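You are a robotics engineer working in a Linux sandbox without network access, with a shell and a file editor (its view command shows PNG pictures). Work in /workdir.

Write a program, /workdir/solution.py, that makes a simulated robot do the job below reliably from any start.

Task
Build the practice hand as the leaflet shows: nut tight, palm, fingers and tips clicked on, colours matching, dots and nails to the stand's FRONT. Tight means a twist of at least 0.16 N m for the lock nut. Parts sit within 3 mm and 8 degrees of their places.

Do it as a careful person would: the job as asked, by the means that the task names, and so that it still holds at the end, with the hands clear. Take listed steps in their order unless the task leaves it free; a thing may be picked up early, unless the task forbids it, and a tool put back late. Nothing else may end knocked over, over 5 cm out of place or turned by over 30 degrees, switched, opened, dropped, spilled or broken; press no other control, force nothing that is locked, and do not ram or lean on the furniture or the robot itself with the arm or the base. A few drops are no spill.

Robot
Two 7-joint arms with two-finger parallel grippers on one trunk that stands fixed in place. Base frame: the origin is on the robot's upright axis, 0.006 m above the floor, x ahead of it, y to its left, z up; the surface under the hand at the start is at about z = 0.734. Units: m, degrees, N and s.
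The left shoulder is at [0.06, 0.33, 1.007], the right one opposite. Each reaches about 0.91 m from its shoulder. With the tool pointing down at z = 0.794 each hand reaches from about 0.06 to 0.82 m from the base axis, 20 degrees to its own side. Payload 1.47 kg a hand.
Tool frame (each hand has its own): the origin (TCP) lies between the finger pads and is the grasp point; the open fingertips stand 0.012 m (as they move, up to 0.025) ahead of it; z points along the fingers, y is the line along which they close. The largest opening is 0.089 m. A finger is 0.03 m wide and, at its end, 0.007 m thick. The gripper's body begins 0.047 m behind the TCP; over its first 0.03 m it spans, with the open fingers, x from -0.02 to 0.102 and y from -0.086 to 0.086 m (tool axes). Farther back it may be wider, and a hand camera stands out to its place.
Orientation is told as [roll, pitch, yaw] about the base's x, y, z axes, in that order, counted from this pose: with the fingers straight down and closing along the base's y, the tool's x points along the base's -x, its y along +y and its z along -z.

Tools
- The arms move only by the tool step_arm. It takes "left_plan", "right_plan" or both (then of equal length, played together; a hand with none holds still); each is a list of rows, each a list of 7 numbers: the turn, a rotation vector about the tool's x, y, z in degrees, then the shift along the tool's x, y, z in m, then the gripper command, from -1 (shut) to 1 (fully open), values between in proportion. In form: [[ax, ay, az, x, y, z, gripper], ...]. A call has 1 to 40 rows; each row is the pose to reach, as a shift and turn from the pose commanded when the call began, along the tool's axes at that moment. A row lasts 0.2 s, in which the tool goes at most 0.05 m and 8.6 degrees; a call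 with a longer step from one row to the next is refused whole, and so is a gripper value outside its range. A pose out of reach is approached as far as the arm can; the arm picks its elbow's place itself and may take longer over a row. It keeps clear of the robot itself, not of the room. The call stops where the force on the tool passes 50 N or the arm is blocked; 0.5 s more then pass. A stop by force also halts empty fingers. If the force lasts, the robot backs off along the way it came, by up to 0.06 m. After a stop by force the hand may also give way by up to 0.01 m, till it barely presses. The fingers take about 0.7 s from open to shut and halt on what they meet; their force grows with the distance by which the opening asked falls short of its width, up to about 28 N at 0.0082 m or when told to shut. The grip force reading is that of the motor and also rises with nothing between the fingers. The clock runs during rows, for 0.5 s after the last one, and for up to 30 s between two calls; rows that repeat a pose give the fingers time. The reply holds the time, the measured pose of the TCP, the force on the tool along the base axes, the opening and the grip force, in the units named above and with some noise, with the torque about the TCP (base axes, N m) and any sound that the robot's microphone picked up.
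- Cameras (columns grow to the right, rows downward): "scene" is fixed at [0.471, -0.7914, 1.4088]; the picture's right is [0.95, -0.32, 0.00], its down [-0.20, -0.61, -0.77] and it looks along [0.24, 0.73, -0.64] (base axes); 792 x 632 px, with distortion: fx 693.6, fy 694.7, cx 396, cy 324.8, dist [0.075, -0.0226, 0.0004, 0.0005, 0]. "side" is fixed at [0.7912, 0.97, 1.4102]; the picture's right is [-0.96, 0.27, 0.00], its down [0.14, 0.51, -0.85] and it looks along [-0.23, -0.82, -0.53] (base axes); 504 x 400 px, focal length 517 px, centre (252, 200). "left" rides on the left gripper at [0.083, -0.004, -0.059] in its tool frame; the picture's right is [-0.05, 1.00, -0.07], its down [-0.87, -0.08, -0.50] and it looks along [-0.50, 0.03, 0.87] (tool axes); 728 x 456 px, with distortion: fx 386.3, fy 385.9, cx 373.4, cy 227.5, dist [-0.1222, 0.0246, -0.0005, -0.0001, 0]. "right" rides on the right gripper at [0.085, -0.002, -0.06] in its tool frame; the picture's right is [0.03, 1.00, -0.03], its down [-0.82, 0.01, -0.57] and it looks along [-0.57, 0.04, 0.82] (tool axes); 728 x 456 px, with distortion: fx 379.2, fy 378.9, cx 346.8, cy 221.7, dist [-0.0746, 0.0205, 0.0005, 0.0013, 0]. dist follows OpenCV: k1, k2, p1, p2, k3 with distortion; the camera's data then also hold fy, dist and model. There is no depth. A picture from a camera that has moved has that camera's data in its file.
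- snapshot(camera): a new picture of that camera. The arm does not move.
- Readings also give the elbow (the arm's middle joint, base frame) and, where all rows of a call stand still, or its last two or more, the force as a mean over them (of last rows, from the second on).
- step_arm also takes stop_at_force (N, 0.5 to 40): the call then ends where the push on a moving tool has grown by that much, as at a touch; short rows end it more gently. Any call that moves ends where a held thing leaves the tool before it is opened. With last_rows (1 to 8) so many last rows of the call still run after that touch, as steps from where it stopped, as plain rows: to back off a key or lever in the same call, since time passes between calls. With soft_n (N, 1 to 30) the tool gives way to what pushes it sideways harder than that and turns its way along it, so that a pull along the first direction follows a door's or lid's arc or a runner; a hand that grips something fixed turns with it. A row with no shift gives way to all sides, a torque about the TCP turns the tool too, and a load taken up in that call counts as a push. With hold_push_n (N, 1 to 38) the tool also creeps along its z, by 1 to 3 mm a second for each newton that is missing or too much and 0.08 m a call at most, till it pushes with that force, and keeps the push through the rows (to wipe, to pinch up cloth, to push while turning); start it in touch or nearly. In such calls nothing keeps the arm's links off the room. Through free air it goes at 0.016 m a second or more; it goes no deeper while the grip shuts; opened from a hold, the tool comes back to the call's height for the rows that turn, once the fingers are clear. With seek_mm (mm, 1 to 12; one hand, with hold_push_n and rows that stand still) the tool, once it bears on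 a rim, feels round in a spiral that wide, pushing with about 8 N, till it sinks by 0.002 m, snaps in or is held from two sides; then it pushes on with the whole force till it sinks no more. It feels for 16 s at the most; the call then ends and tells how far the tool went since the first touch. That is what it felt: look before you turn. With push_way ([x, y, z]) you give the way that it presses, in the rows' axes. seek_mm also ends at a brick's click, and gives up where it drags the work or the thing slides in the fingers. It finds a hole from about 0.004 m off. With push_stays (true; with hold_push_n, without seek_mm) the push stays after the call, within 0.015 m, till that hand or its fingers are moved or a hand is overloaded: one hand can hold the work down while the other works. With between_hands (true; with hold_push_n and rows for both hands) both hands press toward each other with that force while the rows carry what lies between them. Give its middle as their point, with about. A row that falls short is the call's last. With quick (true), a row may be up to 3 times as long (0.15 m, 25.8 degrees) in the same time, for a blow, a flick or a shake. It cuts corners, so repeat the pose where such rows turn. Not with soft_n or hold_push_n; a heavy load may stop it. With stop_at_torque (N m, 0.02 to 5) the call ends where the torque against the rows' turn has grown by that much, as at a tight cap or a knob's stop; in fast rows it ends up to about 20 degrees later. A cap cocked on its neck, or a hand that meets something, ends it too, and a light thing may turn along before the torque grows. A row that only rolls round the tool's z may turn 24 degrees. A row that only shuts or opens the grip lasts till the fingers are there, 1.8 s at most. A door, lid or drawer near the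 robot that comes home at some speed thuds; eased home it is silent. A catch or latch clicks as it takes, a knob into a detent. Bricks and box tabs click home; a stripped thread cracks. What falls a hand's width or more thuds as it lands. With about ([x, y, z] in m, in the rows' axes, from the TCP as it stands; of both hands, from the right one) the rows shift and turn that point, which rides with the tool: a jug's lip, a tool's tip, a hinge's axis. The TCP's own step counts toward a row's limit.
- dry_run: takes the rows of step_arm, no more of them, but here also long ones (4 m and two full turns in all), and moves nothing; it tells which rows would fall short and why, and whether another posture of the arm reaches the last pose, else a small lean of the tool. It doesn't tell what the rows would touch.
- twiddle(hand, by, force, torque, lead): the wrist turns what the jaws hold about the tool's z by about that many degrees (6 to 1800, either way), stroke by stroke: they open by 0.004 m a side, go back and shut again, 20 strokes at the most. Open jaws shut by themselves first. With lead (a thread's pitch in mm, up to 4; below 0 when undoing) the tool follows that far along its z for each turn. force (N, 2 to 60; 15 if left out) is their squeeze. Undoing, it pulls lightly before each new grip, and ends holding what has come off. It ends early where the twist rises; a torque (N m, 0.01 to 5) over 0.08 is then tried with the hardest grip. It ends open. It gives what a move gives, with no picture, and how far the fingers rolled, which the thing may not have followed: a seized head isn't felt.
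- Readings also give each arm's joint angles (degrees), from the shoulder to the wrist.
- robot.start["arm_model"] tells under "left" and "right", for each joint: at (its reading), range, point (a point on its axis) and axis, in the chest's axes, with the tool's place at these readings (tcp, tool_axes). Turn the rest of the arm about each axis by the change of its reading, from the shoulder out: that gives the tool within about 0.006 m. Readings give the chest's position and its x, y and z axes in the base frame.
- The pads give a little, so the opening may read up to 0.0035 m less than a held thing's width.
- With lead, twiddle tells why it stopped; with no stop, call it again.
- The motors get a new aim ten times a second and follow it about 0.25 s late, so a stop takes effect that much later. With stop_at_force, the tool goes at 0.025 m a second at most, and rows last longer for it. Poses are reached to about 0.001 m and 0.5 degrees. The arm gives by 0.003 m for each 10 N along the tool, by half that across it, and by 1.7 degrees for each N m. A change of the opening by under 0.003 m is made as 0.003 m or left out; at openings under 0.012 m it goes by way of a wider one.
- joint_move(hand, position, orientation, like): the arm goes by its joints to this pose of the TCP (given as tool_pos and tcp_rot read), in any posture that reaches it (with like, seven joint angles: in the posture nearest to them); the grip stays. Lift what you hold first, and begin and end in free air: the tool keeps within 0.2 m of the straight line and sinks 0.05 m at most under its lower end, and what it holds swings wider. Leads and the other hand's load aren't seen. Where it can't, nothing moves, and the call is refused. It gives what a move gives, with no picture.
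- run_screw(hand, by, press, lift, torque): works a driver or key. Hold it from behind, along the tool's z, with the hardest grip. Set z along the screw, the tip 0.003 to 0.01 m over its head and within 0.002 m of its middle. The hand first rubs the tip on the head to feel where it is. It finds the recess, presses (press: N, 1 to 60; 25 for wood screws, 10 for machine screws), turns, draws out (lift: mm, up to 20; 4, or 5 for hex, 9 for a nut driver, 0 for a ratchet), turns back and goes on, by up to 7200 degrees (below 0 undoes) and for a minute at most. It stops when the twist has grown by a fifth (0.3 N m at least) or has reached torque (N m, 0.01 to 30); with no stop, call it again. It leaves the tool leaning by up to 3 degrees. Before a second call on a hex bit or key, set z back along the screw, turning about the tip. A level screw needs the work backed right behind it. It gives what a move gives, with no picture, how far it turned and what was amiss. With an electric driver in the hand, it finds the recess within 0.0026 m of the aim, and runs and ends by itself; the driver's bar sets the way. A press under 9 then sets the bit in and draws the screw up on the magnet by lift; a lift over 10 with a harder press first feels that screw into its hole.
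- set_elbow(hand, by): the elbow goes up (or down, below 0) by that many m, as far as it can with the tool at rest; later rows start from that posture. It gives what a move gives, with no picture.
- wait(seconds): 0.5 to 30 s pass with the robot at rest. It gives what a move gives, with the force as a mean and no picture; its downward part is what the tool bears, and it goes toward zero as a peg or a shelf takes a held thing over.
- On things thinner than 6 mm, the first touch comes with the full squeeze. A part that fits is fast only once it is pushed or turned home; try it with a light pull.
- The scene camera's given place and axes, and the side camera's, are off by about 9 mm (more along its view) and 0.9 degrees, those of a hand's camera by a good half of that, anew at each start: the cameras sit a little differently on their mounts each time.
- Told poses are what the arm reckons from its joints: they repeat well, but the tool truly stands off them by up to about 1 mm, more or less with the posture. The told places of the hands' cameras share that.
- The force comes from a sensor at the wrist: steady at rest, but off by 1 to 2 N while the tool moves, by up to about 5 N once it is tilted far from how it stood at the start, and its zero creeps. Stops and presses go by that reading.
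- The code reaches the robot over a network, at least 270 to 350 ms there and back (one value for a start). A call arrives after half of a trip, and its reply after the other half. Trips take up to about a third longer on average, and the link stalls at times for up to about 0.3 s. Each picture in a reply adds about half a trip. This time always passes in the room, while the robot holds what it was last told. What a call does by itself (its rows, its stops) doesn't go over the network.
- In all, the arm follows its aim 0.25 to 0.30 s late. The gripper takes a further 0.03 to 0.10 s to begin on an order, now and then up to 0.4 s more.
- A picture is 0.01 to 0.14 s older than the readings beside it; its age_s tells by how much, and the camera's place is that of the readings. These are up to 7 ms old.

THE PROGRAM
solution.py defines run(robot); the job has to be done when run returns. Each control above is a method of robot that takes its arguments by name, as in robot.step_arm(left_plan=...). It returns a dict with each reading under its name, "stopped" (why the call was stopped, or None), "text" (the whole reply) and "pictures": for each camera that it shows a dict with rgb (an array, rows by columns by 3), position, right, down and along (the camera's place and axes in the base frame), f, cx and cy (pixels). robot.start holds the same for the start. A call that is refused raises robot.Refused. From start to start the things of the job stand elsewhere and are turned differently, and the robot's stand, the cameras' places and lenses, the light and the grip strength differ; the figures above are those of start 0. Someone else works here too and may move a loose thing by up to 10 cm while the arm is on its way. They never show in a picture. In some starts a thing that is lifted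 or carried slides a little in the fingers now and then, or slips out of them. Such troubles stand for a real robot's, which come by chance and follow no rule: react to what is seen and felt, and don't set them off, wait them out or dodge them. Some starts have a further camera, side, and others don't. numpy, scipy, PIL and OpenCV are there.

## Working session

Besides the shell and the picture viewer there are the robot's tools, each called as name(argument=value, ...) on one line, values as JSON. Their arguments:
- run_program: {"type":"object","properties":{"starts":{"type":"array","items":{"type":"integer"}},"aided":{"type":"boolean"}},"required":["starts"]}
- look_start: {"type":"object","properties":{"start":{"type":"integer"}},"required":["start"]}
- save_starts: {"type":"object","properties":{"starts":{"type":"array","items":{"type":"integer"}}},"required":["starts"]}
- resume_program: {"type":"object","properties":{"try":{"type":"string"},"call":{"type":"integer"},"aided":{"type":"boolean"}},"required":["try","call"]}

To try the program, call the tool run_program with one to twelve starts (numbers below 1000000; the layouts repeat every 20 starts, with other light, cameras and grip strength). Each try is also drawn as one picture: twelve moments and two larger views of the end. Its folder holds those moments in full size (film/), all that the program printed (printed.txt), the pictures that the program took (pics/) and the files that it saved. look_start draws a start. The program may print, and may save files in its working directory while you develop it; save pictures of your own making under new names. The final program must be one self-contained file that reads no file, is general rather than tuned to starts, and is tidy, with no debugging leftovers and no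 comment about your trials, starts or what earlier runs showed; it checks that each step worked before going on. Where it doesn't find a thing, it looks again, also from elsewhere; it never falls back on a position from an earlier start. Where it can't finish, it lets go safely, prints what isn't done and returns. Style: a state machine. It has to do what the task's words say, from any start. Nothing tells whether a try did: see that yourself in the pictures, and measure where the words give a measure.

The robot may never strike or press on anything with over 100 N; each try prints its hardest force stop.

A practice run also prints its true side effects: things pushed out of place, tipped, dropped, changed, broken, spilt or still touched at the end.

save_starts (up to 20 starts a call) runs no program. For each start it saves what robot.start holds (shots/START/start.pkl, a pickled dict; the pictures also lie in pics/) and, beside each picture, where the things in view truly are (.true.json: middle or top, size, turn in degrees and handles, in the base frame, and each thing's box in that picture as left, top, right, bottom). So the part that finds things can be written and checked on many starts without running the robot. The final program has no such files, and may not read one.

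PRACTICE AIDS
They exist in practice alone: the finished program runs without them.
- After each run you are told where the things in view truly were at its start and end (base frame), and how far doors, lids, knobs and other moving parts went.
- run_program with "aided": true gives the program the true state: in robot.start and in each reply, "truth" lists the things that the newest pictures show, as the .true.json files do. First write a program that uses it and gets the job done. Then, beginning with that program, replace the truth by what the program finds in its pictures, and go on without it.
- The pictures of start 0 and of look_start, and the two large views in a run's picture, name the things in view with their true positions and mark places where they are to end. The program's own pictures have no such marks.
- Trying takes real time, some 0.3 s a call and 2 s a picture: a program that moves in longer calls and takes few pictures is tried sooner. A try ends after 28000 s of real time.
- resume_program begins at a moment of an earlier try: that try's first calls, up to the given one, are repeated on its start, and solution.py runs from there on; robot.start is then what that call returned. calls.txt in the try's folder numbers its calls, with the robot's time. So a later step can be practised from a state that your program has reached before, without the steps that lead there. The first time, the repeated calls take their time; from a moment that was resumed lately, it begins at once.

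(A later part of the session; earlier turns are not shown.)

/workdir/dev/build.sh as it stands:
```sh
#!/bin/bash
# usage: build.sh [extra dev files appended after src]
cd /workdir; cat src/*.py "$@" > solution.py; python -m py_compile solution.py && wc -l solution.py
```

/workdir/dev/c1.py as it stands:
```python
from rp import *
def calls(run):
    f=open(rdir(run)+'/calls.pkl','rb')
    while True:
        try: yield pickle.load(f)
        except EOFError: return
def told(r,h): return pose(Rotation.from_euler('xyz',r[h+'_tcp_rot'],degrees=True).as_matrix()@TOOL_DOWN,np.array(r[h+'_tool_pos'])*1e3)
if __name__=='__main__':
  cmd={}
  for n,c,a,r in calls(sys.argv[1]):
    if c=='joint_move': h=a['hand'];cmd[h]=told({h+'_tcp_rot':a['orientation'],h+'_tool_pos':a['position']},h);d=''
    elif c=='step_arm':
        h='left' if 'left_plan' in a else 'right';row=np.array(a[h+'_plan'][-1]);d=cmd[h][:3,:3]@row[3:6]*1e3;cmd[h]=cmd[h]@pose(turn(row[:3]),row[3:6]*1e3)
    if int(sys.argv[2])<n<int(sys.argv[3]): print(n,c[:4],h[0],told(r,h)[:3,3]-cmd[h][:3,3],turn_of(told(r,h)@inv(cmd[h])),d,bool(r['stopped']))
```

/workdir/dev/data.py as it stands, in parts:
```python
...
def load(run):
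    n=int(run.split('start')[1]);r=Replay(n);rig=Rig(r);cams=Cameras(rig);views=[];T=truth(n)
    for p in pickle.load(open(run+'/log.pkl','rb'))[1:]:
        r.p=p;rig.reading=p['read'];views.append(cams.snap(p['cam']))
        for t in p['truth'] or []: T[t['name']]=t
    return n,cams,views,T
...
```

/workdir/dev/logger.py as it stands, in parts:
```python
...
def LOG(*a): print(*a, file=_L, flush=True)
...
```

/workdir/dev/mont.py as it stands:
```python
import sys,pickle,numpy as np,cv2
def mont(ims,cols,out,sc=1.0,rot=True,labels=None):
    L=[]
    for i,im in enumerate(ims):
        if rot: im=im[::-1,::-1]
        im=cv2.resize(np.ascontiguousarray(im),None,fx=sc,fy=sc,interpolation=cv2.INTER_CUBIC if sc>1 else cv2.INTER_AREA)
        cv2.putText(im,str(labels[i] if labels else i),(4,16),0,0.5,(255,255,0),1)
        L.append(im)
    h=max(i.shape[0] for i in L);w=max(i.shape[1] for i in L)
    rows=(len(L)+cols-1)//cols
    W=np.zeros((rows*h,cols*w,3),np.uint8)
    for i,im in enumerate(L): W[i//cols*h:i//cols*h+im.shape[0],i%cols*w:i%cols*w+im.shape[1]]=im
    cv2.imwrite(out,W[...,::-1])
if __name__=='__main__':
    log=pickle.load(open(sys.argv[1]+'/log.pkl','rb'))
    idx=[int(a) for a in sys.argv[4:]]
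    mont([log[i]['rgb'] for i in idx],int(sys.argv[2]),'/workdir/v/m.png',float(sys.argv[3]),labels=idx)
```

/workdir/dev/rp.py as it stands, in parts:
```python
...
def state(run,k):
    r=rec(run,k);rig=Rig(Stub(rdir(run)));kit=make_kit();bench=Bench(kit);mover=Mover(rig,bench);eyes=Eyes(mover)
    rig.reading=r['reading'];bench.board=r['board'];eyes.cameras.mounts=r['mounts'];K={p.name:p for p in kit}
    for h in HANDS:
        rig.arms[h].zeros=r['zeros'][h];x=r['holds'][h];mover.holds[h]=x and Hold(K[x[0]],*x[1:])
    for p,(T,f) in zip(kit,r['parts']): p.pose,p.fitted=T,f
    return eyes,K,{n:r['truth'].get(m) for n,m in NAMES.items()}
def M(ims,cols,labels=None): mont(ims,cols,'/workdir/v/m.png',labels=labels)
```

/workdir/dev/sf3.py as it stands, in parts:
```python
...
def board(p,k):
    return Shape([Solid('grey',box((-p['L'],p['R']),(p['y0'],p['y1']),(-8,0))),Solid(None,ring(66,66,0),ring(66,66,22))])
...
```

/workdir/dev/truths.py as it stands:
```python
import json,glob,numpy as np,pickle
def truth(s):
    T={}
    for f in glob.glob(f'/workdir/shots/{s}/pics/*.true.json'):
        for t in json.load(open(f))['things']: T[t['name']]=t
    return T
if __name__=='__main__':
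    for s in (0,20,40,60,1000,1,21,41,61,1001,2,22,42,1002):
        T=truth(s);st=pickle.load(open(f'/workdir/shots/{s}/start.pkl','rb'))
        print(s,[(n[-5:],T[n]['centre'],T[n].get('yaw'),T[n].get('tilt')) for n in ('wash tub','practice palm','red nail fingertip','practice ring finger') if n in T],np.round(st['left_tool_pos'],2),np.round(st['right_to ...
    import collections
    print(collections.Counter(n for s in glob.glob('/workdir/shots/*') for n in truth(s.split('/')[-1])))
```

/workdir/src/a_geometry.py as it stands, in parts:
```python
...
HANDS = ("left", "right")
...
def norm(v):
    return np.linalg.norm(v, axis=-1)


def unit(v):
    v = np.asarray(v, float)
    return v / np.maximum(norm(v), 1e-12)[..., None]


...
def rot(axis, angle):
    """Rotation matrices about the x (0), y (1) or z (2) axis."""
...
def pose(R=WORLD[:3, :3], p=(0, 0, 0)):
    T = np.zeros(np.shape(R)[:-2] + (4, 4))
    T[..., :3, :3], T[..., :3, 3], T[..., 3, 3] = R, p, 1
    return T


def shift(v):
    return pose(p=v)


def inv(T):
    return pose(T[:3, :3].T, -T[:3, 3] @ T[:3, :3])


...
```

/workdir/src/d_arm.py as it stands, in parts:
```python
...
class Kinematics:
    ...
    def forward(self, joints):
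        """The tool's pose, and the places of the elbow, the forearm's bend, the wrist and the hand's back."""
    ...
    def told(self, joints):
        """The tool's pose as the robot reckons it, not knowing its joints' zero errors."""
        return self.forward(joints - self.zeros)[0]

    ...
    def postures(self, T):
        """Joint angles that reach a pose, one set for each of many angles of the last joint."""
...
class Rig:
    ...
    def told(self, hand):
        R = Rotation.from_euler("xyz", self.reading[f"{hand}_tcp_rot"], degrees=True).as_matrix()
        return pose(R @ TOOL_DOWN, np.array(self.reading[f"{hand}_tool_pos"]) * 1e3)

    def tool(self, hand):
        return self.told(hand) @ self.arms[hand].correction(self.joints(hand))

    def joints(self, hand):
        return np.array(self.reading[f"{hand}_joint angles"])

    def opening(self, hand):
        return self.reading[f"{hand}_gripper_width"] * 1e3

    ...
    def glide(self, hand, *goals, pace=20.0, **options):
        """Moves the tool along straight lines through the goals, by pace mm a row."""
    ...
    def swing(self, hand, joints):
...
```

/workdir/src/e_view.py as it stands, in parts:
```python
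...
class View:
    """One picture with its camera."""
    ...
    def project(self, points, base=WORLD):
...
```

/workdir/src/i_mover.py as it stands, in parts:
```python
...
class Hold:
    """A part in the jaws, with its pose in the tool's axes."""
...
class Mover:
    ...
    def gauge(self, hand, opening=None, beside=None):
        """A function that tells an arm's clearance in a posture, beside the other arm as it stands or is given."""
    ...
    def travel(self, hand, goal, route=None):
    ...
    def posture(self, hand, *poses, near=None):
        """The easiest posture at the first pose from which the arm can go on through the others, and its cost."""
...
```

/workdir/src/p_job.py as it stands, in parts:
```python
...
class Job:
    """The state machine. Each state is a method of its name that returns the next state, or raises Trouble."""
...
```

```bash
cd /workdir && grep -n -B6 -A3 'REFUSED' runs/010_start2/log.txt | cut -c1-150 | sed -n 1,60p; sed -n 560,566p runs/010_start2/calls.txt | cut -c1-300
```

```text
648-  561 t1103 step_ l [543.8 261.3 800.8] F [0.4 0.2 0.6] Tz0.04 w16.3 {'stop_at_force': 5.0} {'stops so far': 1}
649-set_down TROUBLE something is under the little finger
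650-withdraw right
651-withdraw left
652-  562 t1108 step_ l [542.2 263.3 906.9] F [0.8 0.1 0.1] Tz0.05 w16.3 {'stop_at_force': 10} {'stops so far': 1}
653-set_down left
654:563 REFUSED joint_move was refused: it found no way there; nothing moved
655-set_down TROUBLE joint_move was refused: it found no way there; nothing moved
656-withdraw TROUBLE joint_move was refused: it found no way there; nothing moved
657-withdraw right
--
685-  587 t1152 step_ l [600.1 305.8 778.2] F [0.1 1.  0.5] Tz0.05 w16.0  {'stops so far': 1}
686-  588 t1153 step_ l [599.6 305.7 818.7] F [-0.6  0.8  0. ] Tz0.04 w16.0  {'stops so far': 1}
687-  589 snap left
688-sight_held (0s) q0.30 [597.5 306.1 796.1] tilt 90.9 yaw -0.6 | err [ 0.5 -0.9  0.1] true tilt 92 yaw -1.0 inhand [-21.6  -0.1  22.7]
689-set_down left
690-  590 t1156 joint l [ 578.2  300.1 1045.8] F [-0.1  0.3 -0.1] Tz0.00 w16.0  {'stops so far': 1}
691:591 REFUSED joint_move was refused: it found no way there; nothing moved
692-set_down TROUBLE joint_move was refused: it found no way there; nothing moved
693-withdraw right
694-withdraw left
--
719-  613 t1198 step_ l [606.1 302.6 776.8] F [-0.4  0.5  0.6] Tz0.03 w16.0  {'stops so far': 1}
720-  614 t1199 step_ l [606.2 302.8 817.2] F [-0.4  0.8  0.4] Tz0.02 w16.0  {'stops so far': 1}
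721-  615 snap left
722-sight_held (0s) q0.53 [606.4 306.5 796. ] tilt 92.6 yaw -44.0 | err [-0.6 -0.5 -0. ] true tilt 93 yaw -42.0 inhand [-21.2  -0.2  23.7]
723-set_down left
724-  616 t1204 joint l [ 575.1  273.6 1044.6] F [0.  0.3 0.3] Tz0.00 w16.0  {'stops so far': 1}
725:617 REFUSED joint_move was refused: it found no way there; nothing moved
726-set_down TROUBLE joint_move was refused: it found no way there; nothing moved
727-withdraw right
728-withdraw left
--
754-  640 t1243 step_ l [587.8 284.  777.3] F [-0.6  0.9  0.4] Tz0.04 w16.3  {'stops so far': 1}
755-  641 t1245 step_ l [587.6 284.6 817.5] F [-0.5  1.   0.3] Tz0.03 w16.3  {'stops so far': 1}
756-  642 snap left
757-sight_held (0s) q0.28 [588.  285.8 795.3] tilt 92.8 yaw -0.0 | err [-0.  -0.2  0.3] true tilt 93 yaw -1.0 inhand [-21.7  -0.2  22.2]
758-set_down left
759-  643 t1247 joint l [ 573.5  280.4 1046.1] F [-0.1  0.2  0.9] Tz0.01 w16.3  {'stops so far': 1}
760:644 REFUSED joint_move was refused: it found no way there; nothing moved
761-set_down TROUBLE joint_move was refused: it found no way there; nothing moved
762-withdraw right
763-withdraw left
--
863-  728 t1418 step_ l [697.2  18.  815.8] F [-0.3  1.1  0.7] Tz0.02 w19.4  {'stops so far': 1}
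864-  729 snap left
865-sight_held (0s) q0.39 [694.8  18.6 796.9] tilt 87.7 yaw 78.7 | err [-0.2 -0.4 -0.1] true tilt 87 yaw 78.0 inhand [-20.1  -0.3  18.1]
866-set_down left
867-  730 t1421 joint l [ 696.6   18.3 1045.5] F [-0.7  1.3  0.1] Tz0.01 w19.4  {'stops so far': 1}
868-  731 t1425 joint l [ 528.2  228.7 1141.4] F [0.  1.3 1. ] Tz0.05 w19.4  {'stops so far': 1}
869:732 REFUSED joint_move was refused: it found no way there; nothing moved
870-set_down TROUBLE joint_move was refused: it found no way there; nothing moved
871-withdraw right
872-withdraw left
--
896-  753 t1464 step_ l [589.9 277.3 778. ] F [-0.4  1.3  0.7] Tz0.05 w19.4  {'stops so far': 1}
897-  754 t1466 step_ l [589.4 276.9 818.3] F [-0.2  0.9 -0.4] Tz0.03 w19.4  {'stops so far': 1}
898-  755 snap left
899-sight_held (0s) q0.56 [585.1 274.8 797.1] tilt 87.9 yaw 120.4 | err [ 0.1 -0.2  0.1] true tilt 87 yaw 121.0 inhand [-18.6  -0.3  23.9]
900-set_down left
560 1101.4 s snapshot
561 1103.0 s step_arm
562 1108.2 s step_arm
563 1111.6 s joint_move
564 1113.2 s joint_move
565 1115.1 s joint_move
566 1116.4 s wait
```

View /workdir/runs/010_start2/film.png

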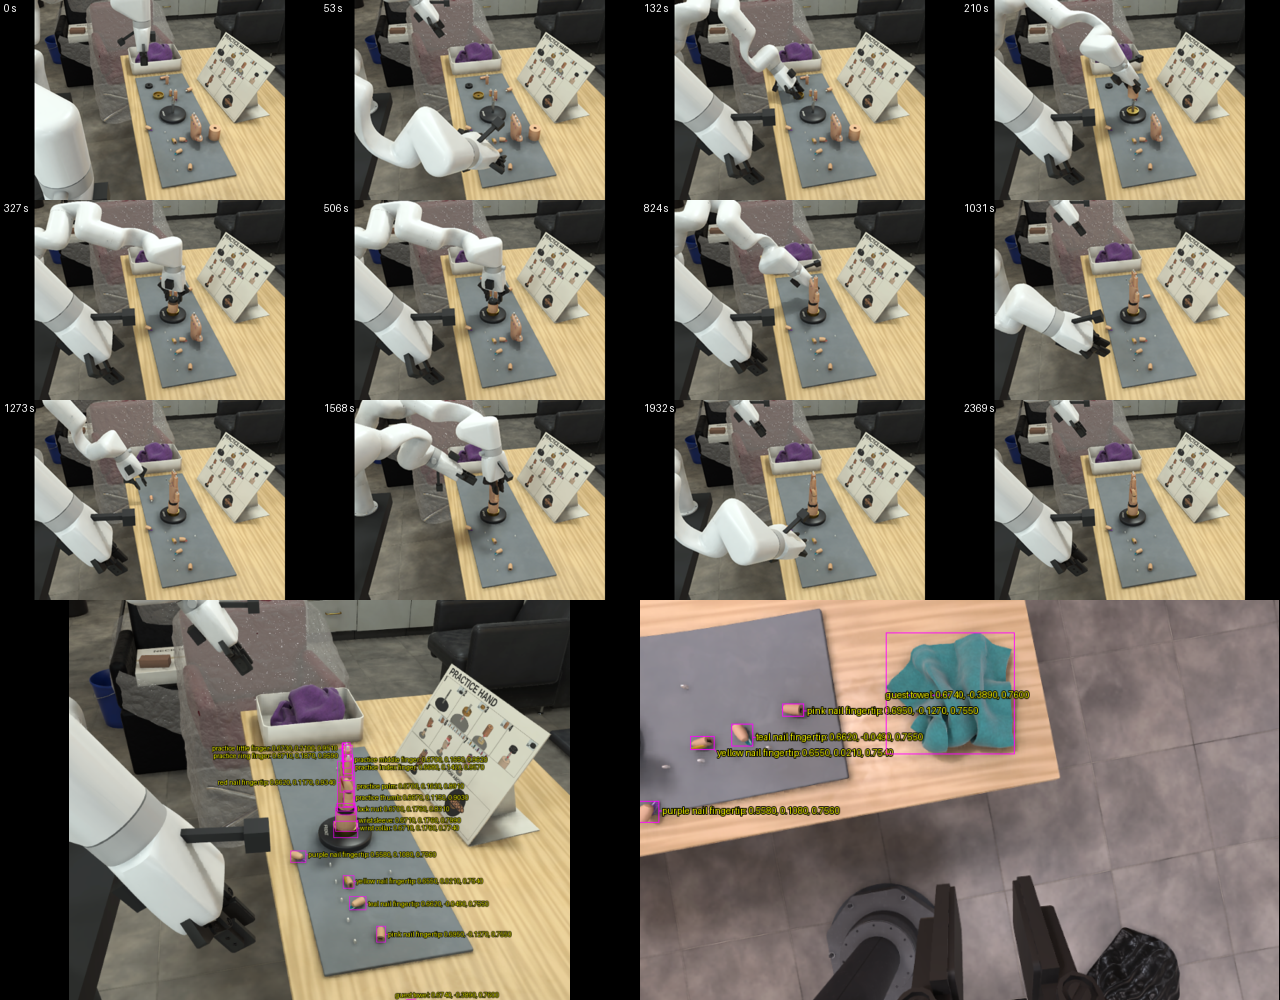

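```bash
cd /workdir && cat dev/data.py && cat > dev/resume.py <<'EOF'


# ---- dev resume
class _Proxy:
    def __init__(s, robot, start): s._r, s.start = robot, start
    def __getattr__(s, k): return getattr(s._r, k)
def resumed(robot, run, k):
    d = '/workdir/runs/%03d_start%s' % (int(run.split('_')[0]), run.split('_')[1])
    r = _pk.load(open(f'{d}/v{k:04d}.pkl', 'rb'))
    job = Job(_Proxy(robot, _pk.load(open(d + '/start.pkl', 'rb')))); rig = job.mover.rig
    rig.reading = robot.start; job.bench.board = r['board']; job.bench.stand = r.get('stand', r['board']); job.eyes.cameras.mounts = r['mounts']; K = {p.name: p for p in job.bench.parts}
    for h in HANDS:
        rig.arms[h].zeros = r['zeros'][h]; x = r['holds'][h]; job.mover.holds[h] = x and Hold(K[x[0]], *x[1:])
        rig.asked[h] = 0 if x else rig.opening(h); rig.commanded[h] = rig.told(h)
        job.eyes.cameras.greys[h][:] = r['greys'][h] if 'greys' in r else r['grey']
    for p, (T, f) in zip(job.bench.parts, r['parts']): p.pose, p.fitted = T, f
    _S['truth'] = r['truth']; _S['n'] = k
    return job, K
EOF
cat > dev/e1.py <<'EOF'
def run(robot):
    job, K = resumed(robot, '10_2', 589); m = job.mover; rig = m.rig; h = 'left'; arm = rig.arms[h]
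    q0 = rig.joints(h); LOG('q0', q0)
    for yaw in range(0, 360, 20):
        T = pose(job.bench.board[:3, :3] @ rot(2, yaw), [552.5, 292, 747.5]) @ inv(m.holds[h].pose)
        q, c = m.posture(h, shift(40 * Z) @ T, T, near=q0)
        if q is None or m.gauge(h)(q) < 2: continue
        LOG(yaw, 'q', q, 'cost', round(c, 1), 'gap', m.gauge(h)(q), 'z', T[:3, 2], 'x', T[:3, 0], 'links', arm.forward(q)[1][[0, 2, 3]].round().tolist())
        route = m.route(h, q)
        LOG('route', route and len(route))
        if route:
            try:
                m.travel(h, q, route)
            except Trouble as e:
                way = np.linspace(rig.joints(h), q, 9); P, L = arm.forward(way)
                LOG('  from', rig.joints(h)); LOG('  tcp', P[:, :3, 3].round().tolist())
            try: m.travel(h, q0)
            except Trouble as e: pass
EOF
dev/build.sh dev/logger.py dev/resume.py dev/e1.py
```

```text
import sys,pickle,time,glob,os
for f in sorted(glob.glob('/workdir/src/*.py')): exec(compile(open(f).read(),f,'exec'))
from mont import mont
from truths import truth
np.set_printoptions(precision=2,suppress=True,linewidth=170)
class Replay:
    class Refused(Exception): pass
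    def __init__(s,n): s.start=pickle.load(open(f'/workdir/shots/{n}/start.pkl','rb'))
    def snapshot(s,camera): return {'pictures':{camera:s.p}}
RUNS=sorted(glob.glob('/workdir/runs/00[67]_*'),key=lambda r:int(r.split('start')[1]))
def load(run):
    n=int(run.split('start')[1]);r=Replay(n);rig=Rig(r);cams=Cameras(rig);views=[];T=truth(n)
    for p in pickle.load(open(run+'/log.pkl','rb'))[1:]:
        r.p=p;rig.reading=p['read'];views.append(cams.snap(p['cam']))
        for t in p['truth'] or []: T[t['name']]=t
    return n,cams,views,T
def ready(run):
    n,cams,views,T=load(run);cams.mounts,z,_=pickle.load(open(f'/workdir/dev/cal{n}.pkl','rb'))
    for h in HANDS: cams.rig.arms[h].zeros=z[h]
    for v in views: cams.place(v)
    return n,cams,views,T
SH={'wrist collar':COLLAR,'wrist sleeve':SLEEVE,'lock nut':NUT,'practice palm':PALM}
for d in DIGITS:
    SH['practice thumb' if d.name=='thumb' else f'practice {d.name} finger']=finger_shape(d.colour,d.half_width,d.length)
    SH[f'{d.colour} nail fingertip']=tip_shape(d.colour,.92*d.half_width)
def tpose(t):
    R=rot(2,t['yaw'])@rot(0,t['tilt']);return pose(R,np.array(t['centre'])*1e3-R@SH[t['name']].middle)
def show(sh,T,v,px=200,others=(),pad=10):
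    P,N=outline(sh,T,v,others);u=v.project(sh.corners,T);m=(u.min(0)+u.max(0))/2;s=px/((u.max(0)-u.min(0)).max()+pad)
    im=cv2.warpAffine(v.rgb,np.array([[s,0,px/2-s*m[0]],[0,s,px/2-s*m[1]]]),(px,px),flags=cv2.INTER_CUBIC)
    for q in (v.project(P,T)-m)*s+px/2: cv2.circle(im,(int(q[0]*16),int(q[1]*16)),10,(0,255,0),-1,cv2.LINE_AA,4)
    return im
NAMES={'collar':'wrist collar','sleeve':'wrist sleeve','nut':'lock nut','palm':'practice palm'}
for d in DIGITS:
    NAMES[d.name+' finger']='practice thumb' if d.name=='thumb' else f'practice {d.name} finger';NAMES[d.name+' tip']=f'{d.colour} nail fingertip'
def balanced(run):
    n,cams,views,T=ready(run);B=pickle.load(open(f'/workdir/dev/cal{n}.pkl','rb'))[2]
    for h in HANDS:
        vs=[v for v in views if v.hand==h];g=balance(vs,B)
        for v in vs: v.grey=g
    return n,cams,views,T,B
2202 solution.py
```

resume_program(try="010_start2", call=590, aided=true)

```text
start 2: the program ran to its end; ended at 1191 s after 20 calls; force stops 1, the hardest at 124 N; side effects: hand little is still touched; picture: runs/011_start2/film.png
truly, at the start (base frame, m): wrist collar middle [0.623, 0.362, 0.754], turned -85.0 degrees; wrist sleeve middle [0.827, 0.026, 0.773], turned 8.0 degrees; lock nut middle [0.581, 0.464, 0.753], turned 24.0 degrees; practice palm middle [0.75, 0.026, 0.798], turned -85.0 degrees; practice thumb middle [0.786, 0.394, 0.757], turned -55.0 degrees; practice index finger middle [0.678, 0.54, 0.756], turned 104.0 degrees; practice middle finger middle [0.705, 0.321, 0.779], turned 19.0 degrees; practice ring finger middle [0.683, 0.484, 0.776], turned -153.0 degrees; practice little finger middle [0.686, 0.363, 0.769], turned -24.0 degrees; red nail fingertip middle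 [0.694, 0.018, 0.757], turned 79.0 degrees; pink nail fingertip middle [0.695, -0.127, 0.755], turned 168.0 degrees; purple nail fingertip middle [0.558, 0.107, 0.756], turned 50.0 degrees; teal nail fingertip middle [0.661, -0.049, 0.755], turned -61.0 degrees; yellow nail fingertip middle [0.655, 0.02, 0.754], turned 98.0 degrees; practice hand stand middle [0.674, 0.194, 0.801], turned -85.0 degrees; practice hand board middle [0.684, 0.194, 0.747], turned -85.0 degrees
truly, at the end (base frame, m): wrist collar middle [0.675, 0.19, 0.774], turned -128.0 degrees; wrist sleeve middle [0.676, 0.19, 0.799], turned 45.0 degrees; lock nut middle [0.675, 0.19, 0.831], turned -96.0 degrees; practice palm middle [0.676, 0.176, 0.891], turned -85.0 degrees; practice thumb middle [0.681, 0.129, 0.903], turned -87.0 degrees; practice index finger middle [0.678, 0.156, 0.957], turned -85.0 degrees; practice middle finger middle [0.676, 0.179, 0.962], turned -87.0 degrees; practice ring finger middle [0.674, 0.201, 0.959], turned -88.0 degrees; practice little finger middle [0.608, 0.307, 0.795], turned -44.0 degrees; red nail fingertip middle [0.694, 0.018, 0.757], turned 79.0 degrees; pink nail fingertip middle [0.695, -0.127, 0.755], turned 168.0 degrees; purple nail fingertip middle [0.558, 0.108, 0.756], turned 50.0 degrees; teal nail fingertip middle [0.661, -0.049, 0.755], turned -61.0 degrees; yellow nail fingertip middle [0.655, 0.02, 0.754], turned 97.0 degrees; practice hand stand middle [0.675, 0.19, 0.801], turned -85.0 degrees; practice hand board middle [0.684, 0.194, 0.747], turned -85.0 degrees
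```

```bash
cd /workdir && cat runs/011_start2/log.txt | cut -c1-260; grep -n "stopped" runs/010_start2/log.txt | grep -v touch | grep -v torque | cut -c1-330 | head
```

```text
q0 [  -7.9   35.4   17.1   93.1  -19.1   66.2 -113. ]
120 q [ -40.8   80.1   36.9   59.4   27.2  110.6 -129. ] cost 1.9 gap 2.6882405269107252 z [-0.4 -0.9  0. ] x [0. 0. 1.] links [[305.0, 499.0, 1016.0], [611.0, 562.0, 857.0], [665.0, 537.0, 809.0]]
route 2
  590 t1158 joint l [577.  309.8 861.7] F [0.1 1.4 0.6] Tz0.13 w16.0  
  591 t1160 joint l [562.4 312.6 809.5] F [0.5 2.1 0.5] Tz0.09 w16.0  
  592 t1162 joint l [576.8 309.5 860.9] F [0.  1.5 0.1] Tz0.16 w16.0  
  593 t1163 joint l [610.7 303.  816.5] F [-0.3  0.5  0.3] Tz0.05 w16.0  
180 q [ -89.3   71.1   60.7  132.3   59.5   37.  -159. ] cost 2.2 gap 14.69182480366635 z [ 0.6 -0.8  0. ] x [-0.  0.  1.] links [[109.0, 615.0, 1078.0], [374.0, 496.0, 880.0], [397.0, 512.0, 809.0]]
route 2
  594 t1166 joint l [574.6 306.7 863.1] F [0.1 1.  0.3] Tz0.04 w16.0  
  595 t1167 joint l [539.7 310.3 809.8] F [0.4 0.9 0.1] Tz-0.10 w16.0  
  596 t1169 joint l [574.7 306.3 862.4] F [0.1 1.1 0.4] Tz0.04 w16.0  
  597 t1171 joint l [611.2 303.  816.8] F [0.1 0.8 0. ] Tz0.07 w16.0  
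200 q [-70.6  79.8  35.9 134.2 -77.3 -56.  -33. ] cost 2.3 gap 14.780821393696328 z [ 0.8 -0.6  0. ] x [-0.  0.  1.] links [[187.0, 599.0, 1017.0], [307.0, 411.0, 745.0], [331.0, 445.0, 809.0]]
route 2
  598 t1174 joint l [572.4 303.3 862.5] F [ 0.2  0.1 -0.1] Tz0.03 w16.0  
  599 t1175 joint l [544.4 252.7 777. ] F [-0.7  1.8  3. ] Tz0.02 w16.0  {'stopped': 'stopped: the force on the tool passed its limit at 124 N (the readings are from after the stop)', 'differs': array([ 22., -50.,   8.,   4.,  23.,  56., -41.])}
  from [-48.2  29.8  43.6 138.5 -54.7   0.2 -74.4]
  tcp [[544.0, 252.0, 777.0], [549.0, 249.0, 771.0], [552.0, 248.0, 769.0], [554.0, 250.0, 770.0], [554.0, 254.0, 775.0], [553.0, 262.0, 782.0], [549.0, 273.0, 791.0], [543.0, 287.0, 800.0], [534.0, 305.0, 809.0]]
  600 t1177 joint l [565.  268.1 838.6] F [0.2 0.5 0.2] Tz0.01 w16.0  
  601 t1180 joint l [610.9 302.7 817.8] F [-0.5  0.9  0.2] Tz0.05 w16.0  
240 q [  85.5   56.9  -50.   151.1 -135.4   67.8 -143. ] cost 2.2 gap 5.361638116975428 z [1.  0.1 0. ] x [-0. -0.  1.] links [[121.0, 70.0, 1139.0], [288.0, 221.0, 870.0], [284.0, 267.0, 809.0]]
route 2
  602 t1182 joint l [ 506.2  299.7 1145.2] F [0.1 0.5 0. ] Tz0.00 w16.0  
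603 REFUSED joint_move was refused: it found no way there; nothing moved
  from [  31.2   -7.3    0.4  111.7  -56.5   92.3 -122. ]
  tcp [[506.0, 300.0, 1145.0], [537.0, 297.0, 1088.0], [558.0, 288.0, 1032.0], [569.0, 277.0, 979.0], [572.0, 266.0, 930.0], [568.0, 260.0, 885.0], [558.0, 261.0, 848.0], [544.0, 272.0, 821.0], [530.0, 290.0, 809.0]]
  604 t1184 joint l [610.8 302.7 816.9] F [-1.2  0.8 -0.4] Tz0.04 w16.0  
260 q [  87.3   52.9  -50.   142.3 -108.1   54.3 -167. ] cost 2.3 gap 14.780821393696328 z [0.9 0.4 0. ] x [-0. -0.  1.] links [[112.0, 78.0, 1157.0], [316.0, 161.0, 883.0], [309.0, 177.0, 809.0]]
route 3
  605 t1186 joint l [610.7 303.5 865.9] F [-0.4  0.9  0.2] Tz0.04 w16.0  
  606 t1188 joint l [ 586.8  296.6 1043.7] F [-0.7  0.1  0.3] Tz-0.04 w16.0  
607 REFUSED joint_move was refused: it found no way there; nothing moved
  from [  24.     7.5   -2.3  105.1  -47.7   76.2 -129. ]
  tcp [[587.0, 296.0, 1043.0], [590.0, 289.0, 986.0], [588.0, 282.0, 935.0], [582.0, 276.0, 891.0], [572.0, 272.0, 856.0], [562.0, 271.0, 829.0], [551.0, 272.0, 812.0], [541.0, 277.0, 805.0], [532.0, 282.0, 809.0]]
  608 t1190 joint l [611.2 302.4 865.1] F [-0.2  0.7 -0.3] Tz0.05 w16.0  
  609 t1191 joint l [612.  302.4 816.7] F [-0.4  0.9  0.4] Tz0.06 w16.0  
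460:  392 t787 step_ r [677.2 151.1 970.1] F [ 0.4 -0.3 -3.6] Tz0.19 w16.3 {'hold_push_n': 36.0} {'stopped': 'row 10: the arm was blocked', 'heard': 'snap', 'stops so far': 1, 'stopped in row 10 (right hand)': 'the arm was blocked; the commanded pose is now the measured one'}
587:  495 t973 joint l [ 673.3  329.5 1006.5] F [0.3 0.6 0.7] Tz-0.04 w0.0  {'stopped': 'stopped: the held thing left the tool', 'stops so far': 1, 'stopped (left hand)': 'the held thing left the tool; the commanded pose is now the measured one', 'differs': array([ 34.,  18., -51., -32.,  53.,  23.,  -4.])}
588:search TROUBLE the left arm was stopped: stopped (left hand): the held thing left the tool; the commanded pose is now the measured one
```

```bash
cd /workdir/dev && cat > q1.py <<'EOF'
from c1 import *
C={n:(a,r) for n,c,a,r in calls('11_2')}
eyes,K,T=state('10_2',589);m=eyes.mover;arm=m.rig.arms['left']
for n in (597,598,599,600): print(n,C[n][1]['left_joint angles'],np.round(C[n][0]['like'],1),C[n][0]['orientation'],C[n][1]['left_tcp_rot'],C[n][1]['time_s'])
print(C[599][1]['text'][:300])
q0=np.array(C[598][1]['left_joint angles']);q1=np.array(C[599][0]['like']);qs=np.array(C[599][1]['left_joint angles'])
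print((qs-q0)/(q1-q0))
g=m.gauge('left')
for s in np.linspace(0,1,11):
    q=q0+s*(q1-q0);P,L=arm.forward(q);print(s.round(1),P[:3,3],P[:3,2],P[:3,0],round(g(q),1),L[2],L[3])
print(g(qs),arm.forward(qs))
EOF
OMP_NUM_THREADS=1 python q1.py
```

```text
597 [-7.8, 35.3, 17.0, 93.4, -19.3, 65.8, -112.8] [  -7.9   35.4   17.1   93.1  -19.1   66.2 -113. ] [14.135136515333125, -0.010030184926625399, 49.96228130606357] [14.1, -0.3, 50.0] 1171.1
598 [-46.3, 9.7, 43.0, 139.7, -50.4, 4.5, -74.3] [-48.2  10.1  44.6 139.4 -52.3   4.6 -72.9] [-27.652051736000534, -13.560929841846011, 65.2461464086222] [-27.5, -13.5, 65.3] 1173.6
599 [-48.2, 29.8, 43.6, 138.5, -54.7, 0.2, -74.4] [-70.6  79.8  35.9 134.2 -77.3 -56.  -33. ] [75.94790463423037, 89.90691887459441, -138.70038977215884] [-26.8, 4.2, 62.0] 1175.4
600 [-34.7, 13.9, 41.7, 132.8, -42.9, 23.5, -86.4] [-36.   14.   43.  132.9 -43.7  23.6 -86. ] [-11.924131875314396, -15.951219345993916, 52.62731992850593] [-11.9, -15.8, 52.8] 1176.9
time_s: 1175.4
left_tool_pos: [0.544, 0.2528, 0.7766]
left_tcp_rot: [-26.8, 4.2, 62.0]
left_ft_force: [-0.7, 1.8, 3.0]
left_torque: [-0.04, 0.05, 0.02]
left_gripper_width: 0.016
left_grip_force: 28.1
left_joint angles: [-48.2, 29.8, 43.6, 138.5, -54.7, 0.2, -74.4]
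left_elbow: [0.2061, 0.4391, 1.2419
[ 0.08  0.29 -0.08  0.22  0.16  0.07 -0.  ]
0.0 [571.91 302.41 862.15] [ 0.51 -0.01 -0.86] [-0.41 -0.88 -0.23] 79.9 [ 399.77  356.7  1046.96] [ 446.84  304.05 1075.02]
0.1 [574.47 298.27 841.78] [ 0.51 -0.12 -0.85] [-0.37 -0.93 -0.09] 62.5 [ 402.25  378.13 1016.99] [ 448.32  328.73 1051.82]
0.2 [575.07 293.74 824.99] [ 0.52 -0.24 -0.82] [-0.32 -0.95  0.07] 46.5 [401.19 397.05 985.7 ] [ 446.39  352.38 1027.38]
0.3 [574.1  289.34 812.03] [ 0.54 -0.34 -0.77] [-0.26 -0.94  0.24] 31.3 [396.81 412.95 953.53] [ 441.14  374.51 1001.84]
0.4 [571.83 285.64 802.92] [ 0.56 -0.44 -0.7 ] [-0.2  -0.89  0.4 ] 20.8 [389.4  425.37 920.97] [432.69 394.61 975.34]
0.5 [568.46 283.22 797.53] [ 0.6  -0.52 -0.61] [-0.14 -0.82  0.56] 14.9 [379.37 433.9  888.49] [421.26 412.18 948.07]
0.6 [564.06 282.61 795.51] [ 0.64 -0.58 -0.51] [-0.09 -0.71  0.7 ] 13.4 [367.16 438.26 856.62] [407.1  426.7  920.24]
0.7 [558.6  284.25 796.36] [ 0.68 -0.62 -0.39] [-0.04 -0.56  0.83] 15.8 [353.27 438.22 825.88] [390.54 437.7  892.11]
0.8 [551.91 288.47 799.45] [ 0.73 -0.63 -0.26] [-0.01 -0.39  0.92] 21.6 [338.27 433.69 796.77] [371.97 444.73 863.99]
0.9 [543.75 295.38 804.05] [ 0.78 -0.62 -0.13] [ 0.   -0.2   0.98] 18.1 [322.72 424.65 769.81] [351.86 447.38 836.23]
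1.0 [533.82 304.91 809.35] [ 0.82 -0.57  0.  ] [-0.  0.  1.] 14.8 [307.22 411.25 745.48] [330.73 445.32 809.22]
-2.8045218153638416 (array([[ -0.47,  -0.8 ,   0.37, 544.29],
       [ -0.88,   0.39,  -0.27, 252.41],
       [  0.07,  -0.45,  -0.89, 776.89],
       [  0.  ,   0.  ,   0.  ,   1.  ]]), array([[ 205.91,  439.  , 1242.43],
       [ 317.84,  428.7 , 1168.47],
       [ 404.07,  365.65,  961.96],
       [ 453.13,  318.98,  996.48],
       [ 475.28,  302.8 ,  943.12]]))
```

```bash
cd /workdir/dev && python -c "
from mont import mont
import cv2,numpy as np
a=cv2.imread('/workdir/start0/pics/000_side.png');b=cv2.imread('/workdir/shots/2/pics/000_scene.png') if __import__('os').path.exists('/workdir/shots/2/pics/000_scene.png') else None
import glob;print(glob.glob('/workdir/shots/2/pics/*')[:12],sorted(glob.glob('/workdir/runs/011_start2/film/*')))
"
```

```text
['/workdir/shots/2/pics/000_scene.png', '/workdir/shots/2/pics/000_left.json', '/workdir/shots/2/pics/000_left.png', '/workdir/shots/2/pics/000_side.true.json', '/workdir/shots/2/pics/000_scene.json', '/workdir/shots/2/pics/000_scene.true.json', '/workdir/shots/2/pics/000_right.true.json', '/workdir/shots/2/pics/000_right.png', '/workdir/shots/2/pics/000_left.true.json', '/workdir/shots/2/pics/000_side.json', '/workdir/shots/2/pics/000_right.json', '/workdir/shots/2/pics/000_side.png'] ['/workdir/runs/011_start2/film/00_0s.png', '/workdir/runs/011_start2/film/01_40s.png', '/workdir/runs/011_start2/film/02_76s.png', '/workdir/runs/011_start2/film/03_149s.png', '/workdir/runs/011_start2/film/04_210s.png', '/workdir/runs/011_start2/film/05_292s.png', '/workdir/runs/011_start2/film/06_365s.png', '/workdir/runs/011_start2/film/07_506s.png', '/workdir/runs/011_start2/film/08_703s.png', '/workdir/runs/011_start2/film/09_869s.png',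 '/workdir/runs/011_start2/film/10_1031s.png', '/workdir/runs/011_start2/film/11_1191s.png']
```

View /workdir/runs/011_start2/film.png

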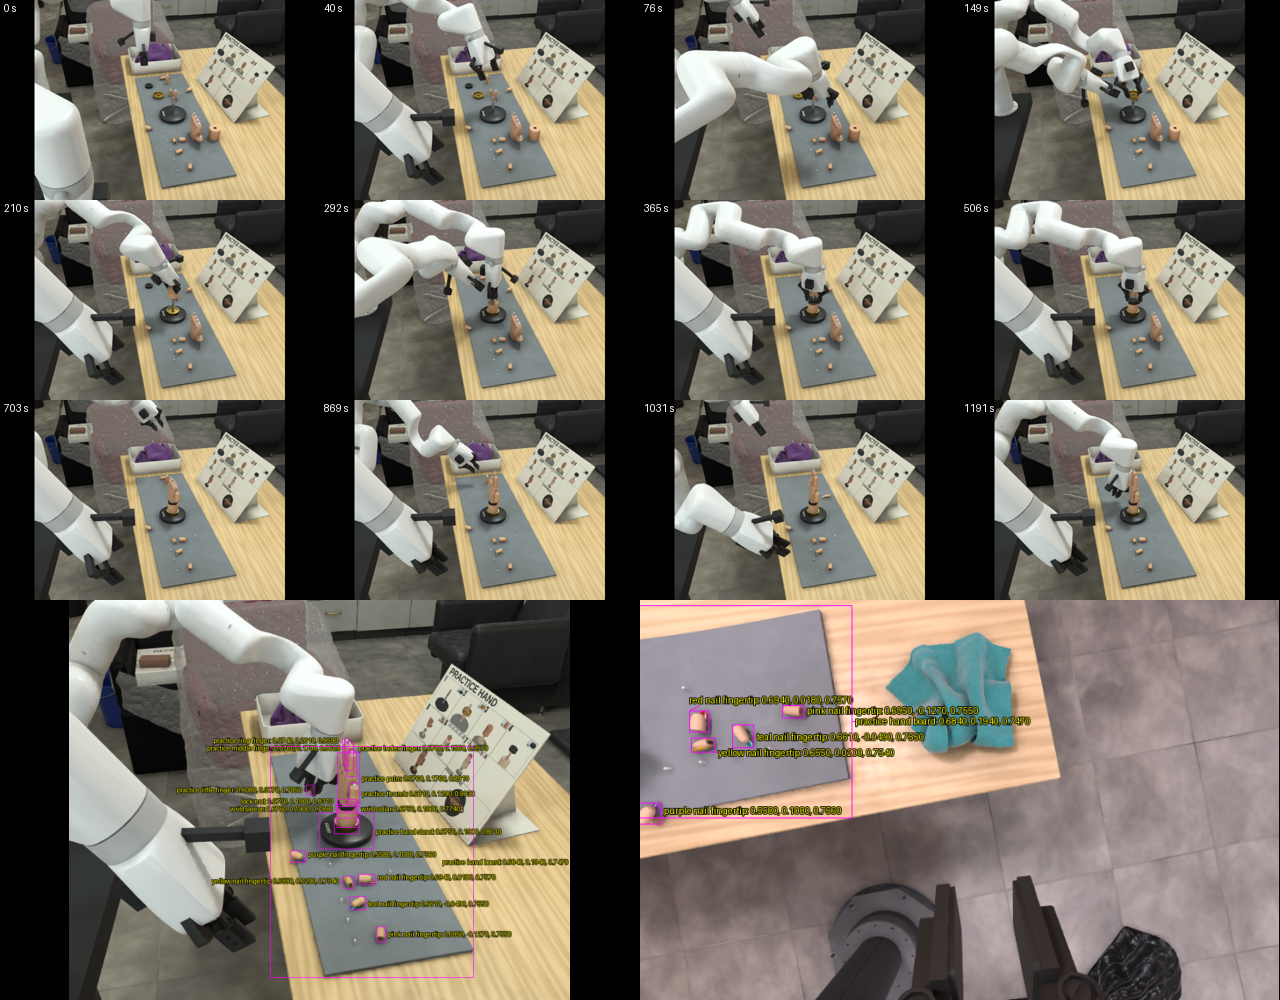

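```bash
cd /workdir/dev && cat > q2.py <<'EOF'
from rp import *
ims=[]
for n,cam,f in ((2,'scene','/workdir/runs/011_start2/film/03_149s.png'),(2,'side',None),(0,'side',None),(7,'scene',None)):
    s=pickle.load(open(f'/workdir/shots/{n}/start.pkl','rb'));v=View(s['pictures'][cam])
    im=v.rgb.copy() if f is None else cv2.resize(cv2.imread(f)[...,::-1],tuple(int(x) for x in v.size)).copy()
    im=(255*(im/255.)**0.6).astype(np.uint8)
    for x in (100,200,300):
        for y in range(-600,601,100):
            u=v.project(np.array([x,y,740.]));cv2.circle(im,(int(u[0]),int(u[1])),2,(255,0,0) if y else (0,255,0),-1)
    ims.append(cv2.resize(im,(640,510)))
M(ims,2)
EOF
OMP_NUM_THREADS=1 python q2.py
```

```text
(no output)
```

View /workdir/v/m.png

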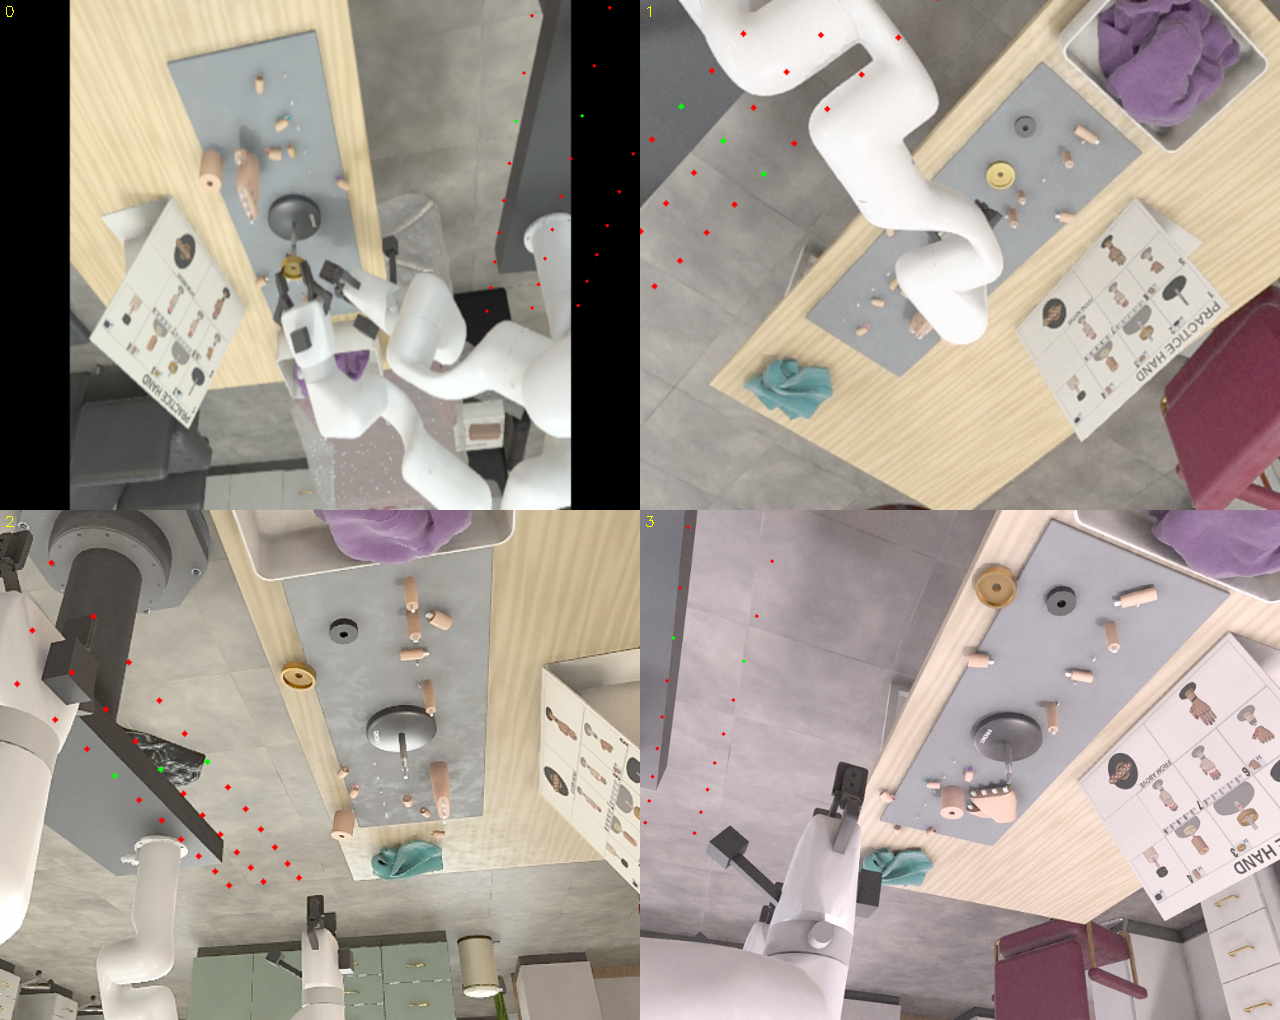

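```bash
cd /workdir/dev && cat > q1.py <<'EOF'
from c1 import *
C={n:(a,r) for n,c,a,r in calls('11_2')}
eyes,K,T=state('10_2',589);m=eyes.mover;arm=m.rig.arms['left']
print(C[599][1]['text'][-330:]);print('--');print(C[598][1]['text'][-130:])
q0=np.array(C[598][1]['left_joint angles']);q1=np.array(C[599][0]['like']);qs=np.array(C[599][1]['left_joint angles'])
P=arm.postures(arm.forward(q1)[0]);c=unit(P-q0)@unit(qs-q0);print(c.max(),P[c.argmax()]);print(arm.low,arm.high)
prev=None;rows=[]
for run in ('10_2','10_3','10_7','11_2'):
  prev=None
  for n,c,a,r in calls(run):
    if c=='joint_move' and prev:
        h=a['hand'];q0=np.array(prev[h+'_joint angles']);d=np.array(a['like'])-q0
        if r['stopped']: print(run,n,(np.array(r[h+'_joint angles'])-q0)/d)
        if pc=='joint_move' and pn==n-1 and ph==h: rows.append((abs(d).max(),r['time_s']-prev['time_s'],n,int(run[:2])*100+int(run[3:]),norm(told(r,h)[:3,3]-told(prev,h)[:3,3])))
    prev,pc,pn,ph=r,c,n,a.get('hand')
rows=np.array(rows);A=np.c_[rows[:,0],np.ones(len(rows))];k=np.linalg.lstsq(A,rows[:,1])[0];res=rows[:,1]-A@k;print(k,len(rows),np.percentile(res,[5,25,50,75,95]));print(np.c_[rows,res][np.argsort(-res)[:12]])
EOF
OMP_NUM_THREADS=1 python q1.py
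```

```text
0.074, -0.3082, 1.2719]
chest position: [-0.0002, -0.0, 1.007]
chest axes: [[1.0, 0.0, 0.0001], [0.0, 1.0, 0.0001], [-0.0001, -0.0001, 1.0]]
stops so far: 2, the hardest at 124 N
stopped (left hand): the force on the tool passed its limit at 124 N (the readings are from after the stop); the commanded pose is now the measured one
--
9]
chest position: [-0.0002, 0.0001, 1.007]
chest axes: [[1.0, 0.0001, 0.0], [-0.0001, 1.0, 0.0], [0.0, 0.0, 1.0]]
stops so far: 1
0.8832492085059169 [-93.32  99.11  45.47 136.19 -85.98 -28.98 -41.  ]
[-175. -116. -175.   -3. -175.  -95. -175.] [175. 118. 175. 181. 175. 178. 175.]
10_2 495 [-0. -0.  0.  0. -0. -0.  0.]
11_2 599 [ 0.08  0.29 -0.08  0.22  0.16  0.07 -0.  ]
[0.02 1.15] 184 [-0.22 -0.15 -0.1  -0.01  0.64]
[[  79.63    4.6   731.   1002.    286.23    1.85]
 [   5.58    2.1   605.   1102.     49.01    0.83]
 [  60.29    3.1    29.   1007.    174.16    0.74]
 [  46.37    2.8   376.   1002.    314.75    0.72]
 [  37.28    2.6   556.   1002.    254.88    0.7 ]
 [  13.29    2.1   158.   1007.     70.03    0.68]
 [  74.4     3.3   166.   1002.    398.91    0.65]
 [  94.6     3.7   608.   1002.    185.64    0.65]
 [  29.95    2.4    85.   1002.    165.66    0.65]
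 [  60.2     3.   1060.   1002.    127.57    0.64]
 [ 110.37    4.   1000.   1002.    362.53    0.63]
 [  65.78    3.1   774.   1002.    151.1     0.63]]
```

```bash
cd /workdir && cat > dev/e1.py <<'EOF'
def run(robot):
    job, K = resumed(robot, '10_2', 589); m = job.mover; rig = m.rig; h = 'left'; arm = rig.arms[h]
    q00 = rig.joints(h)
    for a, b in (([31.2, -7.3, .4, 111.7, -56.5, 92.3, -122], [85.5, 56.9, -50, 151.1, -135.4, 67.8, -143]), ([24, 7.5, -2.3, 105.1, -47.7, 76.2, -129], [87.3, 52.9, -50, 142.3, -108.1, 54.3, -167]),
                 ([-46.3, 9.7, 43.0, 139.7, -50.4, 4.5, -74.3], [-70.6, 79.8, 35.9, 134.2, -77.3, -56, -33])):
        a, b = np.array(a), np.array(b); m.travel(h, a); g = m.gauge(h)
        for s in np.arange(0.1, 1.01, 0.1):
            q = a + s * (b - a); P, L = arm.forward(q); t = rig.reading['time_s']
            try: rig.swing(h, q); LOG(f'{s:.1f} ok {rig.reading["time_s"] - t:.1f}', rig.joints(h) - q, 'elbow', L[0].round(), 'wrist', L[2].round(), 'gap', round(g(q)))
            except Trouble: LOG(f'{s:.1f} NO', 'elbow', L[0].round(), 'wrist', L[2].round(), 'gap', round(g(q)))
        try: m.travel(h, q00)
        except Trouble: rig.glide(h, shift(100 * Z) @ rig.tool(h))
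EOF
dev/build.sh dev/logger.py dev/resume.py dev/e1.py
```

```text
2196 solution.py
```

resume_program(try="010_start2", call=590, aided=true)

```text
start 2: the program crashed; ended at 1175 s after 14 calls; force stops 0; side effects: hand little is still touched; picture: runs/012_start2/film.png
truly, at the start (base frame, m): wrist collar middle [0.623, 0.362, 0.754], turned -85.0 degrees; wrist sleeve middle [0.827, 0.026, 0.773], turned 8.0 degrees; lock nut middle [0.581, 0.464, 0.753], turned 24.0 degrees; practice palm middle [0.75, 0.026, 0.798], turned -85.0 degrees; practice thumb middle [0.786, 0.394, 0.757], turned -55.0 degrees; practice index finger middle [0.678, 0.54, 0.756], turned 104.0 degrees; practice middle finger middle [0.705, 0.321, 0.779], turned 19.0 degrees; practice ring finger middle [0.683, 0.484, 0.776], turned -153.0 degrees; practice little finger middle [0.686, 0.363, 0.769], turned -24.0 degrees; red nail fingertip middle [0.694, 0.018, 0.757], turned 79.0 degrees; pink nail fingertip middle [0.695, -0.127, 0.755], turned 168.0 degrees; purple nail fingertip middle [0.558, 0.107, 0.756], turned 50.0 degrees; teal nail fingertip middle [0.661, -0.049, 0.755], turned -61.0 degrees; yellow nail fingertip middle [0.655, 0.02, 0.754], turned 98.0 degrees; practice hand stand middle [0.674, 0.194, 0.801], turned -85.0 degrees; practice hand board middle [0.684, 0.194, 0.747], turned -85.0 degrees
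truly, at the end (base frame, m): wrist collar middle [0.675, 0.19, 0.774], turned -128.0 degrees; wrist sleeve middle [0.676, 0.19, 0.799], turned 45.0 degrees; lock nut middle [0.675, 0.19, 0.831], turned -96.0 degrees; practice palm middle [0.676, 0.176, 0.891], turned -85.0 degrees; practice thumb middle [0.681, 0.129, 0.903], turned -87.0 degrees; practice index finger middle [0.678, 0.156, 0.957], turned -85.0 degrees; practice middle finger middle [0.676, 0.179, 0.962], turned -87.0 degrees; practice ring finger middle [0.674, 0.201, 0.959], turned -88.0 degrees; practice little finger middle [0.552, 0.293, 0.909], turned 140.0 degrees; red nail fingertip middle [0.694, 0.018, 0.757], turned 79.0 degrees; pink nail fingertip middle [0.695, -0.127, 0.755], turned 168.0 degrees; purple nail fingertip middle [0.558, 0.108, 0.756], turned 50.0 degrees; teal nail fingertip middle [0.661, -0.049, 0.755], turned -61.0 degrees; yellow nail fingertip middle [0.655, 0.02, 0.754], turned 97.0 degrees; practice hand stand middle [0.675, 0.19, 0.801], turned -85.0 degrees; practice hand board middle [0.684, 0.194, 0.747], turned -85.0 degrees
Traceback (most recent call last):
  File "solution.py", line 2190, in run
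    a, b = np.array(a), np.array(b); m.travel(h, a); g = m.gauge(h)
                                     ~~~~~~~~^^^^^^
  File "solution.py", line 1092, in travel
    stopped = self.rig.swing(hand, posture)["stopped"]
              ~~~~~~~~~~~~~~^^^^^^^^^^^^^^^
  File "solution.py", line 584, in swing
    reply = self.call("joint_move", hand=hand, position=(T[:3, 3] / 1e3).tolist(),
  File "solution.py", line 2111, in _call
    try: r = _f(self, control, **a)
             ~~^^^^^^^^^^^^^^^^^^^^
  File "solution.py", line 524, in call
    raise Trouble(f"{control} was refused: {refusal}") from None
<run_path>.Trouble: joint_move was refused: it found no way there; nothing moved
```

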